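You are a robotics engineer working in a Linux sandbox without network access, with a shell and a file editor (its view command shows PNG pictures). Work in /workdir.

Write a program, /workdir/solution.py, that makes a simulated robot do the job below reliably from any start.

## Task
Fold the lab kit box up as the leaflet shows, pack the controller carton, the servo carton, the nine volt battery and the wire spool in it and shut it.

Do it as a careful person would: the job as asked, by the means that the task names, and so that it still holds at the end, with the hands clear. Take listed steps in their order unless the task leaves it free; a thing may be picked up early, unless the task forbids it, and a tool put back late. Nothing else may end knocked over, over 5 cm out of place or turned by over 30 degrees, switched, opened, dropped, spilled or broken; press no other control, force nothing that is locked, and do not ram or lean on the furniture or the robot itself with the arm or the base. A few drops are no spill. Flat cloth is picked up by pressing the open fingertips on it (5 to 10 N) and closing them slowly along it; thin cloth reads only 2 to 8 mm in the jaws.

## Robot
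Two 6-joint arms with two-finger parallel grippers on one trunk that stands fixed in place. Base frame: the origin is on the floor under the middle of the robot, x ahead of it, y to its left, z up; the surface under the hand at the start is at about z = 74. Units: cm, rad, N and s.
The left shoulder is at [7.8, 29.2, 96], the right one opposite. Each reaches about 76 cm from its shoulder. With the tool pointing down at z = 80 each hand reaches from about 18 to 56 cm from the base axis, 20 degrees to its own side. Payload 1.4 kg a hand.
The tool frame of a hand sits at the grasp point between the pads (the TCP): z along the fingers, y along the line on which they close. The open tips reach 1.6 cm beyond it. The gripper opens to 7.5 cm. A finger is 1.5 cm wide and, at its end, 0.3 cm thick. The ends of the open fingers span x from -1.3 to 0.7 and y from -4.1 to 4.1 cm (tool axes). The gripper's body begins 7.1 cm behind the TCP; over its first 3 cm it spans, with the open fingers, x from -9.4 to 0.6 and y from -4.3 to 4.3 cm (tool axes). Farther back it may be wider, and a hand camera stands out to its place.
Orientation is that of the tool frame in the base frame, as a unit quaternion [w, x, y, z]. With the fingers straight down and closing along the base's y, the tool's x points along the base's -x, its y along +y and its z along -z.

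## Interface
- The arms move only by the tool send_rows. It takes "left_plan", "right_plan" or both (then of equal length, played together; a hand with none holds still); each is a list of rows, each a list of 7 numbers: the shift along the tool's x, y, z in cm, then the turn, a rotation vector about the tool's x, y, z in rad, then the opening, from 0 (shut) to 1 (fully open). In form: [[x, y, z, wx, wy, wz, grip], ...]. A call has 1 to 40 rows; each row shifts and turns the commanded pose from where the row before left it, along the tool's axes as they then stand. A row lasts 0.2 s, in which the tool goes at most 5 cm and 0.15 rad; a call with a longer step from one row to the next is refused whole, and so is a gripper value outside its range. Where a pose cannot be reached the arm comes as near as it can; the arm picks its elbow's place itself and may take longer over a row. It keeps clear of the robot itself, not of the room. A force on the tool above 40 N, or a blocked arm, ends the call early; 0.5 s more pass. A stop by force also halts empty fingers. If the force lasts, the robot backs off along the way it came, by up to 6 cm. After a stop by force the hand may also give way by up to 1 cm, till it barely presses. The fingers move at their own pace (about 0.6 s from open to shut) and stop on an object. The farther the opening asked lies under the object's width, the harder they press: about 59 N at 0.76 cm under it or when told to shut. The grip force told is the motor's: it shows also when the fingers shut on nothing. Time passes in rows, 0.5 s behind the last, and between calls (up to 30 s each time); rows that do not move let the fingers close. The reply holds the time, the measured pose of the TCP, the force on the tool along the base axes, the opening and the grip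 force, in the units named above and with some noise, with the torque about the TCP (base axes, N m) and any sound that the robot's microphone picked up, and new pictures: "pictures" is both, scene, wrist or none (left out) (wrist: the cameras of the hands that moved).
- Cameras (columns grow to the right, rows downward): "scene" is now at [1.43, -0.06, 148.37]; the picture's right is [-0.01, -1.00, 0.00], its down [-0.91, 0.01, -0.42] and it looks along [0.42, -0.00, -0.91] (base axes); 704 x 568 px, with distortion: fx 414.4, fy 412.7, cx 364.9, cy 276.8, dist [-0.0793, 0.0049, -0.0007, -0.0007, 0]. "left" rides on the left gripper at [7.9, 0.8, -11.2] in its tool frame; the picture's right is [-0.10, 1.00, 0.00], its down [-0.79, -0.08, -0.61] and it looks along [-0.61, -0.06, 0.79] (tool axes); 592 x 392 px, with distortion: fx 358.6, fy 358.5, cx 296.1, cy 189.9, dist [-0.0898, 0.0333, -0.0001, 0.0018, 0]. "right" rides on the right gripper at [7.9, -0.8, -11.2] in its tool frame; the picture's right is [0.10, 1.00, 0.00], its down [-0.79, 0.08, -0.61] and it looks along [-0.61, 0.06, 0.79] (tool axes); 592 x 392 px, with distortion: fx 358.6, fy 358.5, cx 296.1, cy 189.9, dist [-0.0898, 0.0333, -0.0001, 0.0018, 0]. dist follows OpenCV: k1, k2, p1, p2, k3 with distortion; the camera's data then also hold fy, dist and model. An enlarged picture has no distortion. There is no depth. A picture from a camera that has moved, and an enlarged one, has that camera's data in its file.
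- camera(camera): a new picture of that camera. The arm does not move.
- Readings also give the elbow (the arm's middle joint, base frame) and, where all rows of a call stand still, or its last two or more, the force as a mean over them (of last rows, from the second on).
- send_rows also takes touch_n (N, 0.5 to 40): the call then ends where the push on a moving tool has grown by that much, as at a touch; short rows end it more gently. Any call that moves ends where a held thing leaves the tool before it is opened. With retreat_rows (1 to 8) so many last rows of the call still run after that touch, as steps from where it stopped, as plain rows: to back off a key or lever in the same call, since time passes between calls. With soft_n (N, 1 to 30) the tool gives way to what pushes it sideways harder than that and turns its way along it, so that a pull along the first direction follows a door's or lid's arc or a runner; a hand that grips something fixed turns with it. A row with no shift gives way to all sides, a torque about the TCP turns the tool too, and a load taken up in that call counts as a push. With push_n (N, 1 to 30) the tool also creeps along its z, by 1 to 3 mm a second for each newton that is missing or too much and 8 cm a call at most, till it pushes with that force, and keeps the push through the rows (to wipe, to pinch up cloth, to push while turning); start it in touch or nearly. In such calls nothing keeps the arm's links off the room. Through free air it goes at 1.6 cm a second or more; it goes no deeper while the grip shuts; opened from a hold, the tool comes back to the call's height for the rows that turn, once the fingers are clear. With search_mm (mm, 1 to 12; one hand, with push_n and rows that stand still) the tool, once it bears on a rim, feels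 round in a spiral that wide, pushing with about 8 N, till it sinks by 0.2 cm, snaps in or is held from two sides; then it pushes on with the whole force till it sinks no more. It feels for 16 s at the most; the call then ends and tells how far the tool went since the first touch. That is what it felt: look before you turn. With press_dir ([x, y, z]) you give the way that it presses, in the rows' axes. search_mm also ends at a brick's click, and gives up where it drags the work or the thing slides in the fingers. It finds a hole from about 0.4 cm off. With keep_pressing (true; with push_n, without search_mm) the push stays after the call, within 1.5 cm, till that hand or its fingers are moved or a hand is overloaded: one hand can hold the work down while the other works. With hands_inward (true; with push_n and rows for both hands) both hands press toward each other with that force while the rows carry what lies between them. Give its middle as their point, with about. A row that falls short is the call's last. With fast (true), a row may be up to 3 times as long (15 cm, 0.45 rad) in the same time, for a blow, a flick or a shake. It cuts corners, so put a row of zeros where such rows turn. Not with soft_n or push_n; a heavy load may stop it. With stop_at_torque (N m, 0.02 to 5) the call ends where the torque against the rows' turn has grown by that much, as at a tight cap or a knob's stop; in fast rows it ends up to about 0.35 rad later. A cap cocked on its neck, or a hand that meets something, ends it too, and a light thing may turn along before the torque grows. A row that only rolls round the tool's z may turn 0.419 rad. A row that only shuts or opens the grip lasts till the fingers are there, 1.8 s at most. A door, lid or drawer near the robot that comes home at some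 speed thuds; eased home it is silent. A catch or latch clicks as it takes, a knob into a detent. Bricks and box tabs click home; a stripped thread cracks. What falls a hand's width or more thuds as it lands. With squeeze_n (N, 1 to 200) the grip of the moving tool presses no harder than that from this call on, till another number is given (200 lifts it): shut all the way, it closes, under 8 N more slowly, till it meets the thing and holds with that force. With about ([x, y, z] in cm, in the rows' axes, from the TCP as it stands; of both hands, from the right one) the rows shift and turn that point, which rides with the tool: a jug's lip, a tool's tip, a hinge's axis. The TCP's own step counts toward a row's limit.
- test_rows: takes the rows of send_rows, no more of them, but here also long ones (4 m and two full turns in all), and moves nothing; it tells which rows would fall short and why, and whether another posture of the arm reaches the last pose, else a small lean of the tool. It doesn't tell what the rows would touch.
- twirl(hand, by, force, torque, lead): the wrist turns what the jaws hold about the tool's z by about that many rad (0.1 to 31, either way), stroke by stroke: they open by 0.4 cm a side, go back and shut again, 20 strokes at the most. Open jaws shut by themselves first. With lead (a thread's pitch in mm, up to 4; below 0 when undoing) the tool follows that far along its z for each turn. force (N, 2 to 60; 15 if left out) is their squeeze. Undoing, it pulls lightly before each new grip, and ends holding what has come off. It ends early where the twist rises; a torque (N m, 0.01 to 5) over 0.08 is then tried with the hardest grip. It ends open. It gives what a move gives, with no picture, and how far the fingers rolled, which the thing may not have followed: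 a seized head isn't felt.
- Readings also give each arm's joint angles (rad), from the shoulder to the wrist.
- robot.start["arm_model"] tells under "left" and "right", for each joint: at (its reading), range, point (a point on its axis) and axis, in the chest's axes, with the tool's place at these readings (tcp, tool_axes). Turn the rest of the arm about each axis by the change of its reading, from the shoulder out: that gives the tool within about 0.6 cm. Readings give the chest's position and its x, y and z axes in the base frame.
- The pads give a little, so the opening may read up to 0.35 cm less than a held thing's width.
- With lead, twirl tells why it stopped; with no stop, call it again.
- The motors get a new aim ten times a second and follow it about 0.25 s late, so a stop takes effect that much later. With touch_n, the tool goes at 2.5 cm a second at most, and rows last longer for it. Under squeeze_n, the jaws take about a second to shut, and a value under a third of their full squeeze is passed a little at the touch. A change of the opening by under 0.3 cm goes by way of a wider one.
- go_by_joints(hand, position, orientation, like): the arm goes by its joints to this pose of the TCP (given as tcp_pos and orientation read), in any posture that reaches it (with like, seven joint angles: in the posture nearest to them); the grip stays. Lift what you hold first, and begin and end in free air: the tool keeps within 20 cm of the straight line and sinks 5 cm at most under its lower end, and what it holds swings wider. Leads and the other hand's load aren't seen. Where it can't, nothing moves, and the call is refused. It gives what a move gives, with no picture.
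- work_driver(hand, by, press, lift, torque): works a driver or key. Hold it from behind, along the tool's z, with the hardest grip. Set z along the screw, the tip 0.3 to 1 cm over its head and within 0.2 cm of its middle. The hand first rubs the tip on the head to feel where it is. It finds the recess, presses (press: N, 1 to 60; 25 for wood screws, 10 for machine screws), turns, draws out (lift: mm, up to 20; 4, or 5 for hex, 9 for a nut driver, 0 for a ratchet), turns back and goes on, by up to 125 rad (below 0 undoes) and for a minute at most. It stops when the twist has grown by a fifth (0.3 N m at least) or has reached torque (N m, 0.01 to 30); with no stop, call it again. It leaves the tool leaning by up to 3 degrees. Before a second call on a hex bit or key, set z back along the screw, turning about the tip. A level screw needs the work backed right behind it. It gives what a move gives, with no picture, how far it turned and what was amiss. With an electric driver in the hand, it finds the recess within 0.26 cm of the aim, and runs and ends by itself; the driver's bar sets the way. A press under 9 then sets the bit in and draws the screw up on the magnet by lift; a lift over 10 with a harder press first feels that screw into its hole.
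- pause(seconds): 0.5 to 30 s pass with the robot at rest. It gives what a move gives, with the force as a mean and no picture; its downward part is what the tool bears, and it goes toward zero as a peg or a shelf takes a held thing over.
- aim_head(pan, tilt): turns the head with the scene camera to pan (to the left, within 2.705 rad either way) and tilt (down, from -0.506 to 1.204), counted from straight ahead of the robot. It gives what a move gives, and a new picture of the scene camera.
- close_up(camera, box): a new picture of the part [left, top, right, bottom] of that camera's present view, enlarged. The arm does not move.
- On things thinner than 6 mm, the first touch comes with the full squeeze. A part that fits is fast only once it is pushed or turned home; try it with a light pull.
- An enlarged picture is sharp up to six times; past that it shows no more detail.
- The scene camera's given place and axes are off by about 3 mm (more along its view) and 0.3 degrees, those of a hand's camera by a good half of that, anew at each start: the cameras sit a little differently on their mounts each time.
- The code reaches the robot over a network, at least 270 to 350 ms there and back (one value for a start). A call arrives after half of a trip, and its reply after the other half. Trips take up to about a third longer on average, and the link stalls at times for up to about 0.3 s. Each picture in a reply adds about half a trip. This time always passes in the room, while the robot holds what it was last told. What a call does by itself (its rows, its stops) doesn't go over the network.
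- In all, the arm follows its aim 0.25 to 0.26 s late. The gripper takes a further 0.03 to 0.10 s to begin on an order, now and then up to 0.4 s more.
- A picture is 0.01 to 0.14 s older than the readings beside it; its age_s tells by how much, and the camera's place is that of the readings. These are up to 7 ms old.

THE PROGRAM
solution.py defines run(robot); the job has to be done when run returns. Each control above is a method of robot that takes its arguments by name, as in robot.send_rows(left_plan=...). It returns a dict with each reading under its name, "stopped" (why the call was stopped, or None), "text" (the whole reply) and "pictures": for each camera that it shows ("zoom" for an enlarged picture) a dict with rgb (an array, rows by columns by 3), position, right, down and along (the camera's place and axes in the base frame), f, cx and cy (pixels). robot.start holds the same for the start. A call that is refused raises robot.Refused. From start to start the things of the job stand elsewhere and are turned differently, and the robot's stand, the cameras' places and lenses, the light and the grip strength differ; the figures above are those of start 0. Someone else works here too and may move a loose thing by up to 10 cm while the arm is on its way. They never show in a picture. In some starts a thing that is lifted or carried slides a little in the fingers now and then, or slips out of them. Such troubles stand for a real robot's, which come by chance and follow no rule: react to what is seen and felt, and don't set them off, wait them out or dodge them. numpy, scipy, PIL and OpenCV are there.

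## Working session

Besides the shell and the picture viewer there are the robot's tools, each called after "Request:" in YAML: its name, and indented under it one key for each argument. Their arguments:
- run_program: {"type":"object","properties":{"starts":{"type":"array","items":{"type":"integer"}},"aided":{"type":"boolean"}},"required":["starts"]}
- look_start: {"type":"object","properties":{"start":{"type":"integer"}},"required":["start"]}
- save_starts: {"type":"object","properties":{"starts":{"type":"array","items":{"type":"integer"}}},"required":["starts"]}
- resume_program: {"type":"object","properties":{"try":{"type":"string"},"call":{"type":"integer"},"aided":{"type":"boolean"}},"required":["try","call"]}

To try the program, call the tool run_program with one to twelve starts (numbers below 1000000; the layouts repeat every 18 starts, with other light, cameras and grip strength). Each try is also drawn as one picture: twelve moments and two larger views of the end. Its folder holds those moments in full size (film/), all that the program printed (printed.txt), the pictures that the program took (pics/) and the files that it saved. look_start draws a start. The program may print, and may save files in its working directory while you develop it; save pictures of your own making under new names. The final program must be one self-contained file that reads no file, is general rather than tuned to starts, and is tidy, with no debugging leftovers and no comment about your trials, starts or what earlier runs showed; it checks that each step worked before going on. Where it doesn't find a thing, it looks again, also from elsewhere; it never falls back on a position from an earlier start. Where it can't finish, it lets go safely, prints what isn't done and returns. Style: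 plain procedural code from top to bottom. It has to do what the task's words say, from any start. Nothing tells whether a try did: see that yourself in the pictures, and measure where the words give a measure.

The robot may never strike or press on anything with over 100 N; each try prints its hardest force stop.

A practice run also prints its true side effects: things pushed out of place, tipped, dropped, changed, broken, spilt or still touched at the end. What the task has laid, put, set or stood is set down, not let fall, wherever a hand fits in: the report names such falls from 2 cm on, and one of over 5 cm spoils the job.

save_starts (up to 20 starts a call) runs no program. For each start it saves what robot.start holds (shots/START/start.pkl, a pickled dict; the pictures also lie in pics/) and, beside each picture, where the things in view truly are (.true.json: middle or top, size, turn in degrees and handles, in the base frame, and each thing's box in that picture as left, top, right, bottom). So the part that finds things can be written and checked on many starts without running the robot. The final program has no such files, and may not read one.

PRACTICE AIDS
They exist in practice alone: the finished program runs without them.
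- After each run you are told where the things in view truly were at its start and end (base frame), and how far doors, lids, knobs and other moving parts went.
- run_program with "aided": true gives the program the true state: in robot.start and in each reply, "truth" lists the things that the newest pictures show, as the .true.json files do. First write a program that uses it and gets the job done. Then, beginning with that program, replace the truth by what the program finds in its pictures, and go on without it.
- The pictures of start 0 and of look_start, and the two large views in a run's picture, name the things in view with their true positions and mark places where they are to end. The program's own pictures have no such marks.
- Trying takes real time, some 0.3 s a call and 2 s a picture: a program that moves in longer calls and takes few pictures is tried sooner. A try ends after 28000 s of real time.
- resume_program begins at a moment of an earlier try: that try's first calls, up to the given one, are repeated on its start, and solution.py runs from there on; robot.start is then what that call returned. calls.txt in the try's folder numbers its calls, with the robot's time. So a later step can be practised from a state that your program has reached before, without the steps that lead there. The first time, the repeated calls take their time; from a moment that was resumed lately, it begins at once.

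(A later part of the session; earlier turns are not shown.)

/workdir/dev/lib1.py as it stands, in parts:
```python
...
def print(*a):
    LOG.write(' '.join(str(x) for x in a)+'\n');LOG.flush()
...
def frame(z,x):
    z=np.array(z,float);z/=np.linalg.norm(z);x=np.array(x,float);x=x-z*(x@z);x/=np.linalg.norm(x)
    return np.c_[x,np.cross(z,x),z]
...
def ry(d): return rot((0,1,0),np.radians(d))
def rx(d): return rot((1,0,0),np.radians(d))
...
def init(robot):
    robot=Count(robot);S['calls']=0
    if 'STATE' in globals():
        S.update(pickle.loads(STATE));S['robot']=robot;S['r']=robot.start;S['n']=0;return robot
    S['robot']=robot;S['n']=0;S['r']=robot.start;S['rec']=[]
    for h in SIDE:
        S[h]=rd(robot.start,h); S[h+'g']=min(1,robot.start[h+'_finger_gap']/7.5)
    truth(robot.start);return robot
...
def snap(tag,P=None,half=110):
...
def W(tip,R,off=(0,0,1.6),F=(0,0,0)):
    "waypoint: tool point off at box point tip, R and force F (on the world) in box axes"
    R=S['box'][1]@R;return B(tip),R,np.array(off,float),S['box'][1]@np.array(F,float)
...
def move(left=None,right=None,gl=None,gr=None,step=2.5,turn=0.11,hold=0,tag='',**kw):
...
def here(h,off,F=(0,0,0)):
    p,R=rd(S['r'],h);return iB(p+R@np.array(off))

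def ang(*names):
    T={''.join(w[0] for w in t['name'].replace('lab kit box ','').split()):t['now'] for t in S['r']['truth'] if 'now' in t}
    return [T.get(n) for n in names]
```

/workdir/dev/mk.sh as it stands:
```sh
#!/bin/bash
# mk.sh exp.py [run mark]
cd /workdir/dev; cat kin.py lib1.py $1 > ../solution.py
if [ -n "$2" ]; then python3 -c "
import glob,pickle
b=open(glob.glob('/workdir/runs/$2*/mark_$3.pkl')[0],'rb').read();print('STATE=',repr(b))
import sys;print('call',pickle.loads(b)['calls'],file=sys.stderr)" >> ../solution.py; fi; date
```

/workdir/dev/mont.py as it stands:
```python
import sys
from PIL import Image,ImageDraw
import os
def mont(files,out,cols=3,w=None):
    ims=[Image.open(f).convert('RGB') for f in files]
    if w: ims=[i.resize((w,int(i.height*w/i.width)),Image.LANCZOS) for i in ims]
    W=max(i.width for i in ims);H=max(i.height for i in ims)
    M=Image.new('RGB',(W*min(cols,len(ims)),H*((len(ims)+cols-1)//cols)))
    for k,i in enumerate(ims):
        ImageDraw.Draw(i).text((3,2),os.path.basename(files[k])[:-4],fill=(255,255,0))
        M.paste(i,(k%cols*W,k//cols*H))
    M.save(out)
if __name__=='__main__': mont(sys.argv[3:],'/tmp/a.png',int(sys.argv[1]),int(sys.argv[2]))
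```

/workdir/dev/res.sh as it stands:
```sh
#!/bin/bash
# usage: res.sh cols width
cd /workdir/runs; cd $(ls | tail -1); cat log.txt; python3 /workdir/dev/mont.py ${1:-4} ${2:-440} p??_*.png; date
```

View /tmp/a.png

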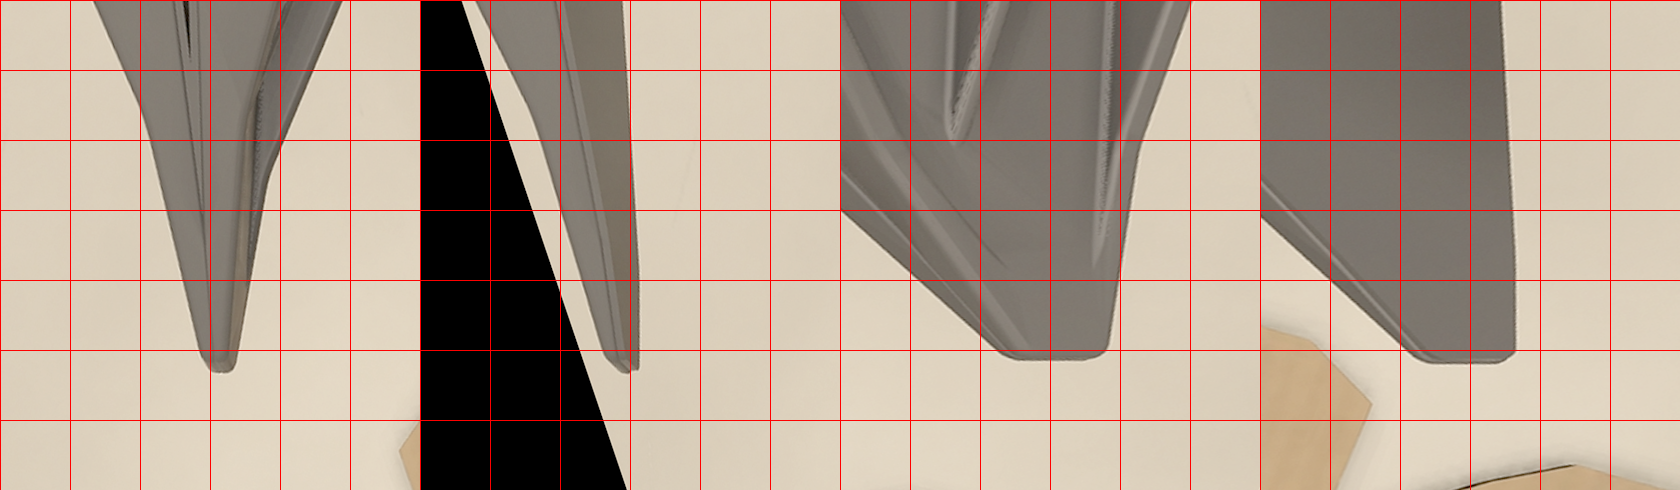

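```bash
cd /workdir/dev; cat > e2.py <<'E'
D=frame([0,0,-1],[0,-1,0])   # camera toward the box's front; tool y = -u
def run(robot):
    robot=init(robot)
    for s,h,o in ((1,'right','left'),(-1,'left','right')):
      L=ry(-25*s)@D
      move(**{o:W((-3*s,0,10),L),h:W((18*s,0,10),ry(25*s)@D),'g'+o[0]:0,'g'+h[0]:.5})
      move(**{o:[W((-3*s,0,.3),L),W((-3*s,0,.3),L,F=(0,0,-22))]})
      snap('s',(0,0,0),90)
      for t,x,g,Fd in ((12,15,.5,1),(12,15,.5,5),(8,0,1,5),(8,15,1,5),(20,15,1,5)):
        R=ry(t*s)@rx(x)@D;off=(.5 if x else 0,-3.75*g*s,1.6)
        move(**{h:[W((17*s,0,2),R,off),W((16.2*s,0,1),R,off),W((16.2*s,0,0),R,off,(0,0,-Fd-1))],'g'+h[0]:g});d=here(h,off)
        move(**{h:W((14.6*s,0,-.1),R,off,(-(4+Fd)*s,0,-Fd))},step=.4)
        e=here(h,off);L=e[0]*s-9.65
        def arc(a,Ft=3.5):
            c,n=np.cos(np.radians(a)),np.sin(np.radians(a))
            return W((s*(9.65+L*c),0,e[2]+L*n),R,off,(-11*s,0,Ft*(1-a/25)))
        move(**{h:[arc(0,-Fd)]});p=here(h,off);a0=ang(h[0]+'s')
        move(**{h:[arc(0,0),arc(0),arc(3)]});p1=here(h,off);a1=ang(h[0]+'s')
        move(**{h:[arc(6),arc(9)]});p2=here(h,off);a2=ang(h[0]+'s')
        print(h,t,x,g,Fd,d,e,p,a0,p1,a1,p2,a2)
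        move(**{h:[W(p2,R,off),W((18*s,0,2),R,off)]})
      move(**{o:[W((-3*s,0,.3),ry(-25*s)@D),W((-3*s,0,10),ry(-25*s)@D),W((-18*s,0,10),ry(-25*s)@D)]})
E
./mk.sh e2.py
```

```text
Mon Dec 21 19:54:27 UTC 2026
```

Request:
run_program:
  starts: [17]
  aided: true

```text
start 17: the program ran to its end; ended at 125 s after 68 calls; force stops 2, the hardest at 40 N; side effects: none; picture: runs/014_start17/film.png
truly, at the start (base frame, cm): lab kit box middle [42.3, 5.2, 74.1], turned -85.0 degrees; controller carton middle [34.1, 37.4, 75.0], turned 147.0 degrees; lab kit box inside top [42.5, 5.3, 74.3], turned -85.0 degrees; servo carton middle [45.9, 29.2, 75.0], turned 92.0 degrees; nine volt battery middle [34.3, -15.4, 74.8], turned 24.0 degrees; wire spool middle [43.7, -24.8, 75.0], turned -83.0 degrees; lab kit box right front ear middle [33.2, -7.9, 74.1], turned to -0.0 degrees (shut 90.0, open 0.0); lab kit box right side middle [43.4, -7.0, 74.1], turned to 0.0 degrees (shut 90.0, open 0.0); lab kit box front wall middle [32.0, 4.3, 74.1], turned to -0.0 degrees (shut 90.0, open 0.0); lab kit box wall top middle [29.0, 4.0, 74.1], turned to -0.0 degrees (shut 90.0, open 0.0); lab kit box inner wall middle [26.1, 3.8, 74.1], turned to -0.0 degrees (shut 90.0, open 0.0); lab kit box right back ear middle [53.6, -6.1, 74.1], turned to 0.0 degrees (shut 90.0, open 0.0); lab kit box left front ear middle [31.0, 16.6, 74.1], turned to -0.0 degrees (shut 90.0, open 0.0); lab kit box back wall middle [52.6, 6.2, 74.1], turned to -0.0 degrees (shut 90.0, open 0.0); lab kit box left side middle [41.2, 17.5, 74.1], turned to 0.0 degrees (shut 90.0, open 0.0); lab kit box right lid wing middle [63.7, -4.1, 74.1], turned to 0.0 degrees (shut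 90.0, open 0.0)
truly, at the end (base frame, cm): lab kit box middle [42.8, -1.3, 74.1], turned -86.0 degrees; controller carton middle [34.1, 37.4, 75.0], turned 147.0 degrees; lab kit box inside top [43.0, -1.3, 74.3], turned -86.0 degrees; servo carton middle [45.9, 29.2, 75.0], turned 92.0 degrees; nine volt battery middle [34.2, -17.9, 74.8], turned 4.0 degrees; wire spool middle [43.7, -24.8, 75.0], turned -83.0 degrees; lab kit box left side middle [42.0, 11.0, 74.1], turned to -0.0 degrees (shut 90.0, open 0.0); lab kit box left front ear middle [31.8, 10.3, 74.2], turned to 0.1 degrees (shut 90.0, open 0.0); lab kit box left back ear middle [52.3, 11.7, 74.2], turned to 0.2 degrees (shut 90.0, open 0.0); lab kit box right side middle [43.6, -13.6, 74.2], turned to 0.7 degrees (shut 90.0, open 0.0); lab kit box right back ear middle [53.9, -12.9, 74.2], turned to 0.0 degrees (shut 90.0, open 0.0); lab kit box right front ear middle [33.4, -14.2, 74.2], turned to 0.6 degrees (shut 90.0, open 0.0); lab kit box back wall middle [53.2, -0.6, 74.1], turned to -0.0 degrees (shut 90.0, open 0.0); lab kit box left lid wing middle [62.5, 11.2, 74.2], turned to 0.0 degrees (shut 90.0, open 0.0); lab kit box front wall middle [32.5, -2.0, 74.2], turned to 0.0 degrees (shut 90.0, open 0.0); lab kit box right lid wing middle [64.0, -11.2, 74.2], turned to 0.0 degrees (shut 90.0, open 0.0)
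truly, parts that move: lab kit box right front ear turns from 90 (shut) to 0 (open) degrees: -0 at the start, -0 to 0.6 on the way, 0.6 at the end; lab kit box right side turns from 90 (shut) to 0 (open) degrees: 0 at the start, 0 to 6.4 on the way, 0.7 at the end; lab kit box front wall turns from 90 (shut) to 0 (open) degrees: -0 at the start, -0 to 0.1 on the way, 0 at the end; lab kit box wall top turns from 90 (shut) to 0 (open) degrees: -0 at the start, -0 to -0 on the way, 0 at the end; lab kit box inner wall turns from 90 (shut) to 0 (open) degrees: -0 at the start, -0 to -0 on the way, 0 at the end; lab kit box right back ear turns from 90 (shut) to 0 (open) degrees: 0 at the start, 0 to 0.1 on the way, 0 at the end; lab kit box left front ear turns from 90 (shut) to 0 (open) degrees: -0 at the start, -0 to 0.1 on the way, 0.1 at the end; lab kit box back wall turns from 90 (shut) to 0 (open) degrees: -0 at the start, -0 to 0.1 on the way, -0 at the end
```

```bash
/workdir/dev/res.sh 4 450
```

```text
  s t=8 box [42.3, 5.2, 74.1] -85.0 0 {}
right 12 15 0.5 1 [16.33 -0.15 -0.06] [14.46 -0.24  0.  ] [14.19 -0.26  0.07] [0.0] [14.18 -0.18  0.36] [2.1] [14.15 -0.19  0.72] [5.9]
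right 12 15 0.5 5 [16.54 -0.6  -0.12] [14.3  -0.59  0.  ] [14.18 -0.57  0.02] [0.3] [14.15 -0.46  0.27] [1.2] [14.11 -0.48  0.69] [6.1]
right 8 0 1 5 [16.45 -0.22 -0.03] [14.32 -0.31  0.07] [14.23 -0.31  0.06] [0.7] [14.21 -0.26  0.46] [3.4] [14.16 -0.22  0.76] [6.2]
right 8 15 1 5 [16.25 -0.39 -0.08] [14.29 -0.53 -0.03] [14.21 -0.55 -0.02] [0.7] [14.17 -0.45  0.26] [1.8] [14.16 -0.44  0.65] [6.4]
right 20 15 1 5 [16.65 -0.54 -0.09] [14.29 -0.48  0.02] [14.19 -0.52  0.04] [0.5] [14.17 -0.37  0.33] [2.0] [14.13 -0.39  0.62] [5.2]
  s t=66 box [42.3, 5.3, 74.1] -85.0 0 {'rs': 1.2}
   >> stopped in row 6 (left hand): the force on the tool passed its limit at 40 N (the readings are from after the stop); the commanded pose is now the measured one
left 12 15 0.5 1 [-16.45   0.07   0.16] [-14.31   0.39   0.16] [-11.98   0.15   0.52] [1.7] [-8.15  1.58  2.76] [0.5] [-7.98  1.59  3.3 ] [0.5]
left 12 15 0.5 5 [-16.44  -0.5    0.04] [-11.53  -0.16   0.2 ] [-9.11 -0.2   0.22] [0.3] [-5.07  1.37  2.76] [-0.0] [-4.93  1.64  3.15] [-0.0]
left 8 0 1 5 [-16.24  -0.17  -0.01] [-12.41  -0.15   0.07] [-8.43  0.09  0.13] [0.0] [-6.4   1.    1.47] [-0.0] [-6.01  1.37  1.98] [-0.0]
   >> stopped in row 6 (left hand): the force on the tool passed its limit at 40 N (the readings are from after the stop); the commanded pose is now the measured one
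left 8 15 1 5 [-16.34  -0.38   0.06] [-13.66  -0.56   0.02] [-7.91 -0.    0.46] [-0.0] [-6.61  1.98  2.37] [-0.0] [-6.51  2.17  2.81] [-0.0]
left 20 15 1 5 [-16.58  -0.33   0.09] [-10.67  -0.21   0.34] [-5.56 -0.49  1.1 ] [-0.0] [-4.27  1.21  2.85] [-0.0] [-4.16  1.41  3.39] [-0.0]
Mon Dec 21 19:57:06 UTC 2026
```

```bash
cd /workdir; ls; ls dev runs; cat dev/kin.py; cat dev/lib1.py; cat dev/e2.py; cat dev/mk.sh dev/res.sh
```

```text
dev
pics
runs
shots
solution.py
start0
dev:
e1.py
e2.py
e3.py
kin.py
kin0.py
lib0.py
lib1.py
mk.sh
mont.py
res.sh

runs:
002_start17
003_start17
004_start17
005_start17
006_start17
007_start17
008_start17
009_start1
009_start17
010_start17
011_start17
012_start17
013_start17
014_start17
import numpy as np
from scipy.spatial.transform import Rotation as Rot
SIDE={'left':1,'right':-1}
LIM=np.array([[-2.58,3.02],[-1.536,2.06],[0.035,3.054],[-1.536,1.536],[0.035,3.107],[-2.06,2.06]])
def rot(axis,a):
    x,y,z=axis;c,s=np.cos(a),np.sin(a);C=1-c
    return np.array([[c+x*x*C,x*y*C-z*s,x*z*C+y*s],[x*y*C+z*s,c+y*y*C,y*z*C-x*s],[x*z*C-y*s,y*z*C+x*s,c+z*z*C]])
def fk(h,q):
    "points base, shoulder, elbow, j4, wrist, tcp; tool axes; joint axes"
    s=SIDE[h];b=np.array([6,30.*s,96]);R=rot((0,0,-s),q[0]);n=R[:,1].copy()
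    sh=b+R@[2,0,0];R=R@rot((0,1,0),q[1]);el=sh+R@[0,0,26.4]
    R=R@rot((0,1,0),q[2]-np.pi/2);j4=el+R@[24.5,0,6]
    R=R@rot((0,1,0),q[3]-np.pi/2);w=j4+R@[0,0,-7.4];a5=s*R[:,0]
    R=R@rot((s,0,0),q[4]-np.pi/2);a6=s*R[:,2];R=R@rot((0,0,s),q[5])
    R=R@np.diag([-1.,1,-1])
    return np.array([b,sh,el,j4,w,w+R@[4.4,0,16.63]]),R,np.array([[0,0,-s],n,n,n,a5,a6])
def ik(h,p,R):
    "joint angles and margin to the nearest joint limit (rad)"
    s=SIDE[h];w=p-R@[4.4,0,16.63]-[6,30.*s,96]
    yaw=np.arctan2(w[1],w[0]);M=rot((0,0,1),-yaw)@R@np.diag([-1.,1,-1])
    pitch=np.arctan2(M[0,2],M[2,2]);b=np.arcsin(np.clip(-M[1,2],-1,1));roll=np.arctan2(M[1,0],M[1,1])
    r=np.hypot(w[0],w[1])-2+7.4*np.sin(pitch);z=w[2]+7.4*np.cos(pitch)
    d=np.hypot(r,z);L=np.hypot(24.5,6)
    c=(d*d-26.4**2-L*L)/(2*26.4*L);bend=np.arccos(np.clip(c,-1,1))
    q2=np.arctan2(r,z)-np.arctan2(L*np.sin(bend),26.4+L*np.cos(bend))
    q3=bend-np.arctan2(24.5,6)+np.pi/2
    q=np.array([-s*yaw,q2,q3,pitch-q2-q3+np.pi*1.5-np.pi/2,np.pi/2+s*b,s*roll])
    m=min((q-LIM[:,0]).min(),(LIM[:,1]-q).min(),bend-0.25)
    return q,(m if abs(c)<1 else -0.25-(abs(c)-1))
import time, pickle
from PIL import Image
np.set_printoptions(precision=2,suppress=True,linewidth=200)
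S={}
LOG=open('log.txt','w')
def print(*a):
    LOG.write(' '.join(str(x) for x in a)+'\n');LOG.flush()
def rd(r,h):
    return np.array(r[h+'_tcp_pos'],float), Rot.from_quat(r[h+'_orientation'],scalar_first=True).as_matrix()
def frame(z,x):
    z=np.array(z,float);z/=np.linalg.norm(z);x=np.array(x,float);x=x-z*(x@z);x/=np.linalg.norm(x)
    return np.c_[x,np.cross(z,x),z]
DOWN=frame([0,0,-1],[-1,0,0])
def rz(d): return rot((0,0,1),np.radians(d))
def ry(d): return rot((0,1,0),np.radians(d))
def rx(d): return rot((1,0,0),np.radians(d))
def proj(p,P):
    d=np.asarray(P,float)-p['position'];z=d@p['along'];x=d@p['right']/z;y=d@p['down']/z
    if 'dist' in p:
        k1,k2,p1,p2,k3=p['dist'];r2=x*x+y*y;k=1+k1*r2+k2*r2*r2
        x,y=x*k+2*p1*x*y+p2*(r2+2*x*x),y*k+p1*(r2+2*y*y)+2*p2*x*y
    return np.stack([p['f']*x+p['cx'],p.get('fy',p['f'])*y+p['cy']],-1)
class Count:
    def __init__(s,r): s.r=r;s.start=r.start;s.Refused=r.Refused
    def __getattr__(s,k):
        def f(**kw):
            S['calls']+=1;return getattr(s.r,k)(**kw)
        return f
def mark(name):
    print('MARK',name,S['calls']);pickle.dump({k:v for k,v in S.items() if k not in('robot','r')},open('mark_%s.pkl'%name,'wb'))
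def init(robot):
    robot=Count(robot);S['calls']=0
    if 'STATE' in globals():
        S.update(pickle.loads(STATE));S['robot']=robot;S['r']=robot.start;S['n']=0;return robot
    S['robot']=robot;S['n']=0;S['r']=robot.start;S['rec']=[]
    for h in SIDE:
        S[h]=rd(robot.start,h); S[h+'g']=min(1,robot.start[h+'_finger_gap']/7.5)
    truth(robot.start);return robot
def truth(r,tag=None):
    T={t['name'].replace('lab kit box ',''):t for t in r.get('truth',[])}
    if 'lab kit box' in T:
        b=T['lab kit box'];S['box']=(np.array([*b['centre'][:2],74.0]),rz(b['yaw']))
        if tag: print(tag,'box',b['centre'],b['yaw'],b['tilt'],{''.join(w[0] for w in n.split()):t['now'] for n,t in T.items() if 'now' in t and abs(t['now'])>0.6})
    return T
def save(pic,name,r=None):
    Image.fromarray(pic['rgb']).save(name+'.png');pic=dict(pic)
    if r: pic['reply']={k:v for k,v in r.items() if k!='pictures'}
    pickle.dump(pic,open(name+'.pkl','wb'))
def snap(tag,P=None,half=110):
    robot=S['robot'];S['n']+=1
    if P in ('left','right') if isinstance(P,str) else False:
        r=robot.camera(camera=P);pic=r['pictures'][P]
    else:
        c=proj(robot.start['pictures']['scene'],S['box'][0] if P is None else B(P))
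        r=robot.close_up(camera='scene',box=[int(max(0,c[0]-half)),int(max(0,c[1]-half*.8)),int(min(704,c[0]+half)),int(min(568,c[1]+half*.8))]);pic=r['pictures']['zoom']
    save(pic,'p%02d_%s'%(S['n'],tag),r);keep=S['box'];truth(r,'  %s t=%.0f'%(tag,S['r']['time_s']));S['tbox']=S['box'];S['box']=keep
    return r
def B(p): return S['box'][0]+S['box'][1]@np.array(p,float)
def iB(p): return S['box'][1].T@(np.array(p,float)-S['box'][0])

KP=np.array([80,80,80,10,10,10.]);BAND=np.array([5,12,8.5,9,7,6])*1e-3;BIAS=np.array([0,0,-3.5,0,0,0])*1e-3
def W(tip,R,off=(0,0,1.6),F=(0,0,0)):
    "waypoint: tool point off at box point tip, R and force F (on the world) in box axes"
    R=S['box'][1]@R;return B(tip),R,np.array(off,float),S['box'][1]@np.array(F,float)
def jac(h,q,pt):
    P,R,A=fk(h,q);return np.cross(A,pt-P[[0,1,2,3,4,4]]).T/100
def move(left=None,right=None,gl=None,gr=None,step=2.5,turn=0.11,hold=0,tag='',**kw):
    robot=S['robot'];P={h:v for h,v in (('left',left),('right',right)) if v is not None}
    for h in SIDE:
        if h+'w' not in S: S[h+'w']=(S[h][0],S[h][1],np.zeros(3),np.zeros(3));S[h+'s']=np.zeros(6)
    for h,g in (('left',gl),('right',gr)):
        if g is not None: S[h+'g']=g;P.setdefault(h,[S[h+'w']])
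    P={h:(v if isinstance(v,list) else [v]) for h,v in P.items()}
    K=max(len(v) for v in P.values());rows={h:[] for h in P}
    for k in range(K):
        T={h:v[min(k,len(v)-1)] for h,v in P.items()}
        A={}
        for h in P:
            p,R,o,F=S[h+'w'];A[h]=(p+R@(T[h][2]-o),R,Rot.from_matrix(R.T@T[h][1]).as_rotvec(),F)
        n=int(max(1,*[np.ceil(max(np.linalg.norm(T[h][0]-A[h][0])/step,np.linalg.norm(A[h][2])/turn,np.linalg.norm(T[h][3]-A[h][3])/4)-1e-6) for h in P]))
        for h in P:
            p0,R0,w,F0=A[h];o=T[h][2];ql=ik(h,p0-R0@o,R0)[0]
            for i in range(1,n+1):
                f=i/n;p=p0+f*(T[h][0]-p0);R=R0@Rot.from_rotvec(w*f).as_matrix();F=F0+f*(T[h][3]-F0)
                q,m=ik(h,p-R@o,R)
                S[h+'s']=np.clip(S[h+'s']+(q-ql)/0.002,-1,1);ql=q
                qc=q+BAND*S[h+'s']+BIAS+jac(h,q,p).T@F/KP
                Pc,Rc,_=fk(h,qc)
                if min(m,ik(h,Pc[-1],Rc)[1])<0: print('UNREACH',h,tag,k,i,q,m)
                cp,cR=S[h];wv=Rot.from_matrix(cR.T@Rc).as_rotvec();d=cR.T@(Pc[-1]-cp)
                sc=min(1,0.148/max(1e-9,np.linalg.norm(wv)),4.9/max(1e-9,np.linalg.norm(d)));wv*=sc;d*=sc
                rows[h].append([float(v) for v in (*d,*wv,S[h+'g'])]);S[h]=(cp+cR@d,cR@Rot.from_rotvec(wv).as_matrix())
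            S[h+'w']=T[h]
    for h in P: rows[h]+=[[0,0,0,0,0,0,S[h+'g']]]*hold
    N=len(rows[h])
    for i in range(0,N,40):
        r=robot.send_rows(**{h+'_plan':rows[h][i:i+40] for h in P},**kw)
        for l in r['text'].split('\n'):
            if not any(l.startswith(w) for w in ('time_s','left_','right_','chest','head','left joints','right joints','stops so')): print('   >>',l[:200])
    for h in P:
        p,R=rd(r,h);q=np.delete(r[h+'_joint angles'],2);wp,wR,o,F=S[h+'w']
        if tag: print(tag,h[0],'at',iB(p+R@o),'err',S['box'][1].T@(p+R@o-wp),'F',np.round(S['box'][1].T@r[h+'_wrist_force']).astype(int),'gap',r[h+'_finger_gap'])
    S['r']=r;keep=S['box'];truth(r,'      T' if tag else None);S['tbox']=S['box'];S['box']=keep
    if 'now the measured one' in r['text']:
        for h in P: S[h]=rd(r,h)
    return r
def here(h,off,F=(0,0,0)):
    p,R=rd(S['r'],h);return iB(p+R@np.array(off))

def ang(*names):
    T={''.join(w[0] for w in t['name'].replace('lab kit box ','').split()):t['now'] for t in S['r']['truth'] if 'now' in t}
    return [T.get(n) for n in names]
D=frame([0,0,-1],[0,-1,0])   # camera toward the box's front; tool y = -u
def run(robot):
    robot=init(robot)
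    for s,h,o in ((1,'right','left'),(-1,'left','right')):
      L=ry(-25*s)@D
      move(**{o:W((-3*s,0,10),L),h:W((18*s,0,10),ry(25*s)@D),'g'+o[0]:0,'g'+h[0]:.5})
      move(**{o:[W((-3*s,0,.3),L),W((-3*s,0,.3),L,F=(0,0,-22))]})
      snap('s',(0,0,0),90)
      for t,x,g,Fd in ((12,15,.5,1),(12,15,.5,5),(8,0,1,5),(8,15,1,5),(20,15,1,5)):
        R=ry(t*s)@rx(x)@D;off=(.5 if x else 0,-3.75*g*s,1.6)
        move(**{h:[W((17*s,0,2),R,off),W((16.2*s,0,1),R,off),W((16.2*s,0,0),R,off,(0,0,-Fd-1))],'g'+h[0]:g});d=here(h,off)
        move(**{h:W((14.6*s,0,-.1),R,off,(-(4+Fd)*s,0,-Fd))},step=.4)
        e=here(h,off);L=e[0]*s-9.65
        def arc(a,Ft=3.5):
            c,n=np.cos(np.radians(a)),np.sin(np.radians(a))
            return W((s*(9.65+L*c),0,e[2]+L*n),R,off,(-11*s,0,Ft*(1-a/25)))
        move(**{h:[arc(0,-Fd)]});p=here(h,off);a0=ang(h[0]+'s')
        move(**{h:[arc(0,0),arc(0),arc(3)]});p1=here(h,off);a1=ang(h[0]+'s')
        move(**{h:[arc(6),arc(9)]});p2=here(h,off);a2=ang(h[0]+'s')
        print(h,t,x,g,Fd,d,e,p,a0,p1,a1,p2,a2)
        move(**{h:[W(p2,R,off),W((18*s,0,2),R,off)]})
      move(**{o:[W((-3*s,0,.3),ry(-25*s)@D),W((-3*s,0,10),ry(-25*s)@D),W((-18*s,0,10),ry(-25*s)@D)]})
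#!/bin/bash
# mk.sh exp.py [run mark]
cd /workdir/dev; cat kin.py lib1.py $1 > ../solution.py
if [ -n "$2" ]; then python3 -c "
import glob,pickle
b=open(glob.glob('/workdir/runs/$2*/mark_$3.pkl')[0],'rb').read();print('STATE=',repr(b))
import sys;print('call',pickle.loads(b)['calls'],file=sys.stderr)" >> ../solution.py; fi; date
#!/bin/bash
# usage: res.sh cols width
cd /workdir/runs; cd $(ls | tail -1); cat log.txt; python3 /workdir/dev/mont.py ${1:-4} ${2:-440} p??_*.png; date
```

View /workdir/start0/pics/000_scene.png

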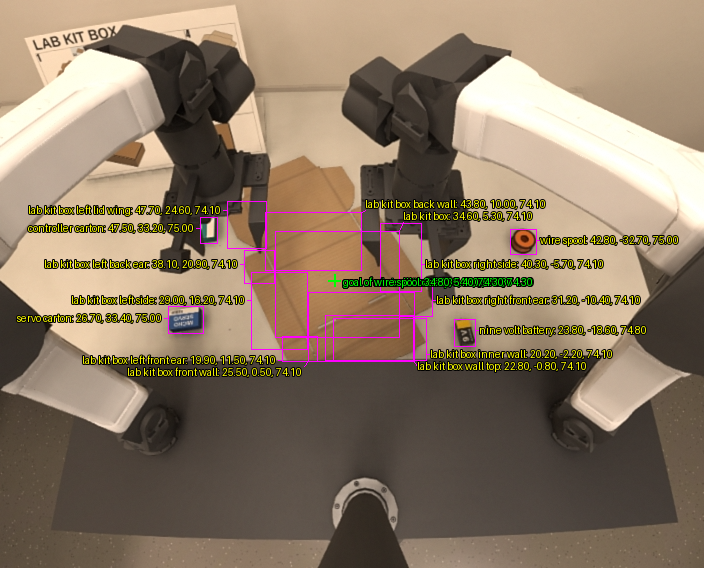

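```bash
cd /workdir/runs; cat 014_start17/log.txt; ls 014_start17 014_start17/film; ls ../pics ../dev; cat 014_start17/calls.txt | cut -c1-200 | tail -70
```

```text
  s t=8 box [42.3, 5.2, 74.1] -85.0 0 {}
right 12 15 0.5 1 [16.33 -0.15 -0.06] [14.46 -0.24  0.  ] [14.19 -0.26  0.07] [0.0] [14.18 -0.18  0.36] [2.1] [14.15 -0.19  0.72] [5.9]
right 12 15 0.5 5 [16.54 -0.6  -0.12] [14.3  -0.59  0.  ] [14.18 -0.57  0.02] [0.3] [14.15 -0.46  0.27] [1.2] [14.11 -0.48  0.69] [6.1]
right 8 0 1 5 [16.45 -0.22 -0.03] [14.32 -0.31  0.07] [14.23 -0.31  0.06] [0.7] [14.21 -0.26  0.46] [3.4] [14.16 -0.22  0.76] [6.2]
right 8 15 1 5 [16.25 -0.39 -0.08] [14.29 -0.53 -0.03] [14.21 -0.55 -0.02] [0.7] [14.17 -0.45  0.26] [1.8] [14.16 -0.44  0.65] [6.4]
right 20 15 1 5 [16.65 -0.54 -0.09] [14.29 -0.48  0.02] [14.19 -0.52  0.04] [0.5] [14.17 -0.37  0.33] [2.0] [14.13 -0.39  0.62] [5.2]
  s t=66 box [42.3, 5.3, 74.1] -85.0 0 {'rs': 1.2}
   >> stopped in row 6 (left hand): the force on the tool passed its limit at 40 N (the readings are from after the stop); the commanded pose is now the measured one
left 12 15 0.5 1 [-16.45   0.07   0.16] [-14.31   0.39   0.16] [-11.98   0.15   0.52] [1.7] [-8.15  1.58  2.76] [0.5] [-7.98  1.59  3.3 ] [0.5]
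left 12 15 0.5 5 [-16.44  -0.5    0.04] [-11.53  -0.16   0.2 ] [-9.11 -0.2   0.22] [0.3] [-5.07  1.37  2.76] [-0.0] [-4.93  1.64  3.15] [-0.0]
left 8 0 1 5 [-16.24  -0.17  -0.01] [-12.41  -0.15   0.07] [-8.43  0.09  0.13] [0.0] [-6.4   1.    1.47] [-0.0] [-6.01  1.37  1.98] [-0.0]
   >> stopped in row 6 (left hand): the force on the tool passed its limit at 40 N (the readings are from after the stop); the commanded pose is now the measured one
left 8 15 1 5 [-16.34  -0.38   0.06] [-13.66  -0.56   0.02] [-7.91 -0.    0.46] [-0.0] [-6.61  1.98  2.37] [-0.0] [-6.51  2.17  2.81] [-0.0]
left 20 15 1 5 [-16.58  -0.33   0.09] [-10.67  -0.21   0.34] [-5.56 -0.49  1.1 ] [-0.0] [-4.27  1.21  2.85] [-0.0] [-4.16  1.41  3.39] [-0.0]
014_start17:
calls.txt
film
film.png
log.txt
p01_s.pkl
p01_s.png
p02_s.pkl
p02_s.png
pics
printed.txt
solution.py

014_start17/film:
00_0s.png
01_14s.png
02_26s.png
03_32s.png
04_43s.png
05_56s.png
06_67s.png
07_80s.png
08_93s.png
09_99s.png
10_112s.png
11_125s.png
../dev:
e1.py
e2.py
e3.py
kin.py
kin0.py
lib0.py
lib1.py
mk.sh
mont.py
res.sh

../pics:
1 4.6 s send_rows
2 7.5 s send_rows
3 7.8 s close_up
4 10.4 s send_rows
5 12.3 s send_rows
6 13.6 s send_rows
7 15.1 s send_rows
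8 16.3 s send_rows
9 18.2 s send_rows
10 19.9 s send_rows
11 21.8 s send_rows
12 22.8 s send_rows
13 24.5 s send_rows
14 25.7 s send_rows
15 27.6 s send_rows
16 29.6 s send_rows
17 31.5 s send_rows
18 32.6 s send_rows
19 34.4 s send_rows
20 35.7 s send_rows
21 37.7 s send_rows
22 40.0 s send_rows
23 41.9 s send_rows
24 43.1 s send_rows
25 44.7 s send_rows
26 46.0 s send_rows
27 47.8 s send_rows
28 49.7 s send_rows
29 51.5 s send_rows
30 52.6 s send_rows
31 54.3 s send_rows
32 55.6 s send_rows
33 57.5 s send_rows
34 61.6 s send_rows
35 63.6 s send_rows
36 66.5 s send_rows
37 66.9 s close_up
38 69.8 s send_rows
39 71.7 s send_rows
40 73.0 s send_rows
41 74.4 s send_rows
42 75.7 s send_rows
43 78.1 s send_rows
44 79.8 s send_rows
45 81.8 s send_rows
46 83.1 s send_rows
47 84.8 s send_rows
48 86.1 s send_rows
49 88.8 s send_rows
50 90.9 s send_rows
51 92.8 s send_rows
52 93.8 s send_rows
53 95.5 s send_rows
54 96.8 s send_rows
55 99.3 s send_rows
56 101.5 s send_rows
57 103.4 s send_rows
58 104.5 s send_rows
59 106.2 s send_rows
60 107.4 s send_rows
61 110.1 s send_rows
62 112.0 s send_rows
63 113.8 s send_rows
64 115.1 s send_rows
65 116.8 s send_rows
66 118.0 s send_rows
67 120.7 s send_rows
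68 124.8 s send_rows
```

```bash
cd /workdir/runs; ls 002_start17 003_start17 012_start17; cat 012_start17/log.txt | cut -c1-220
```

```text
002_start17:
b1.png
b2.png
b3.png
calls.txt
film
film.png
l1.png
l2.png
l3.png
l4.png
leaf.png
pics
printed.txt
solution.py

003_start17:
calls.txt
film
film.png
pics
printed.txt
s.pkl
s.png
shut.pkl
shut.png
solution.py
z0.pkl
z0.png
z1.pkl
z1.png
z2.pkl
z2.png
z3.pkl
z3.png
z4.pkl
z4.png
z5.pkl
z5.png
z6.pkl
z6.png

012_start17:
calls.txt
film
film.png
log.txt
p01_s.pkl
p01_s.png
p02_s.pkl
p02_s.png
pics
printed.txt
solution.py
  s t=7 box [42.3, 5.2, 74.1] -85.0 0 {}
shut t5 [14.45 -0.22  0.1 ]
10 [4.4] [14.17 -0.17  0.66] [12.17 -0.85 -2.84] [ 0.06 -0.11  0.07] [-0.1   0.01  0.  ]
20 [9.5] [14.11 -0.18  1.13] [11.75 -0.05 -3.  ] [ 0.08 -0.08  0.04] [-0.1   0.01  0.  ]
30 [12.7] [14.03 -0.21  1.44] [12.29 -1.02 -2.52] [ 0.06 -0.09  0.07] [-0.1   0.01  0.  ]
40 [15.0] [13.98 -0.23  1.61] [11.88 -0.05 -2.88] [ 0.06 -0.09  0.13] [-0.1   0.01  0.  ]
50 [18.4] [13.88 -0.26  1.92] [11.51 -0.59 -1.96] [ 0.1  -0.03  0.11] [-0.1   0.01  0.  ]
60 [3.2] [ 8.12 -1.21  3.11] [ 0.94 -2.62 -0.77] [ 0.04 -0.07  0.01] [-0.1   0.01  0.  ]
rel [3.3]
rel [3.3]
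narrow15 [14.66  0.19  0.21]
10 [3.2] [7.32 0.83 3.12] [-0.75  0.16 -1.37] [-0.07 -0.05  0.04] [-0.1   0.01  0.  ]
20 [3.2] [7.22 0.84 3.51] [-0.99  1.61 -1.99] [ 0.03 -0.03 -0.01] [-0.1   0.01  0.  ]
rel [3.2]
rel [3.2]
t12 x+15 [14.42 -0.2   0.12]
10 [10.5] [14.07 -0.17  1.03] [11.43  0.51 -2.4 ] [ 0.06 -0.13  0.1 ] [-0.1   0.01  0.  ]
20 [14.1] [14.02 -0.18  1.34] [12.47 -0.76 -2.1 ] [ 0.06 -0.13  0.07] [-0.1   0.01  0.  ]
30 [18.3] [13.9  -0.2   1.73] [11.8  -0.05 -2.24] [ 0.07 -0.12  0.11] [-0.1   0.01  0.  ]
40 [20.7] [13.84 -0.23  1.92] [11.16  1.83 -2.15] [ 0.13 -0.09  0.11] [-0.2   0.02  0.  ]
50 [25.2] [13.71 -0.27  2.29] [10.79  0.46 -1.36] [ 0.09 -0.11  0.08] [-0.2   0.02  0.  ]
60 [30.0] [13.57 -0.29  2.64] [11.   -0.12 -0.66] [ 0.1 -0.1  0.1] [-0.2   0.02  0.  ]
rel [11.5]
rel [11.5]
  s t=73 box [42.3, 5.4, 74.1] -85.0 0 {'rs': 11.5}
```

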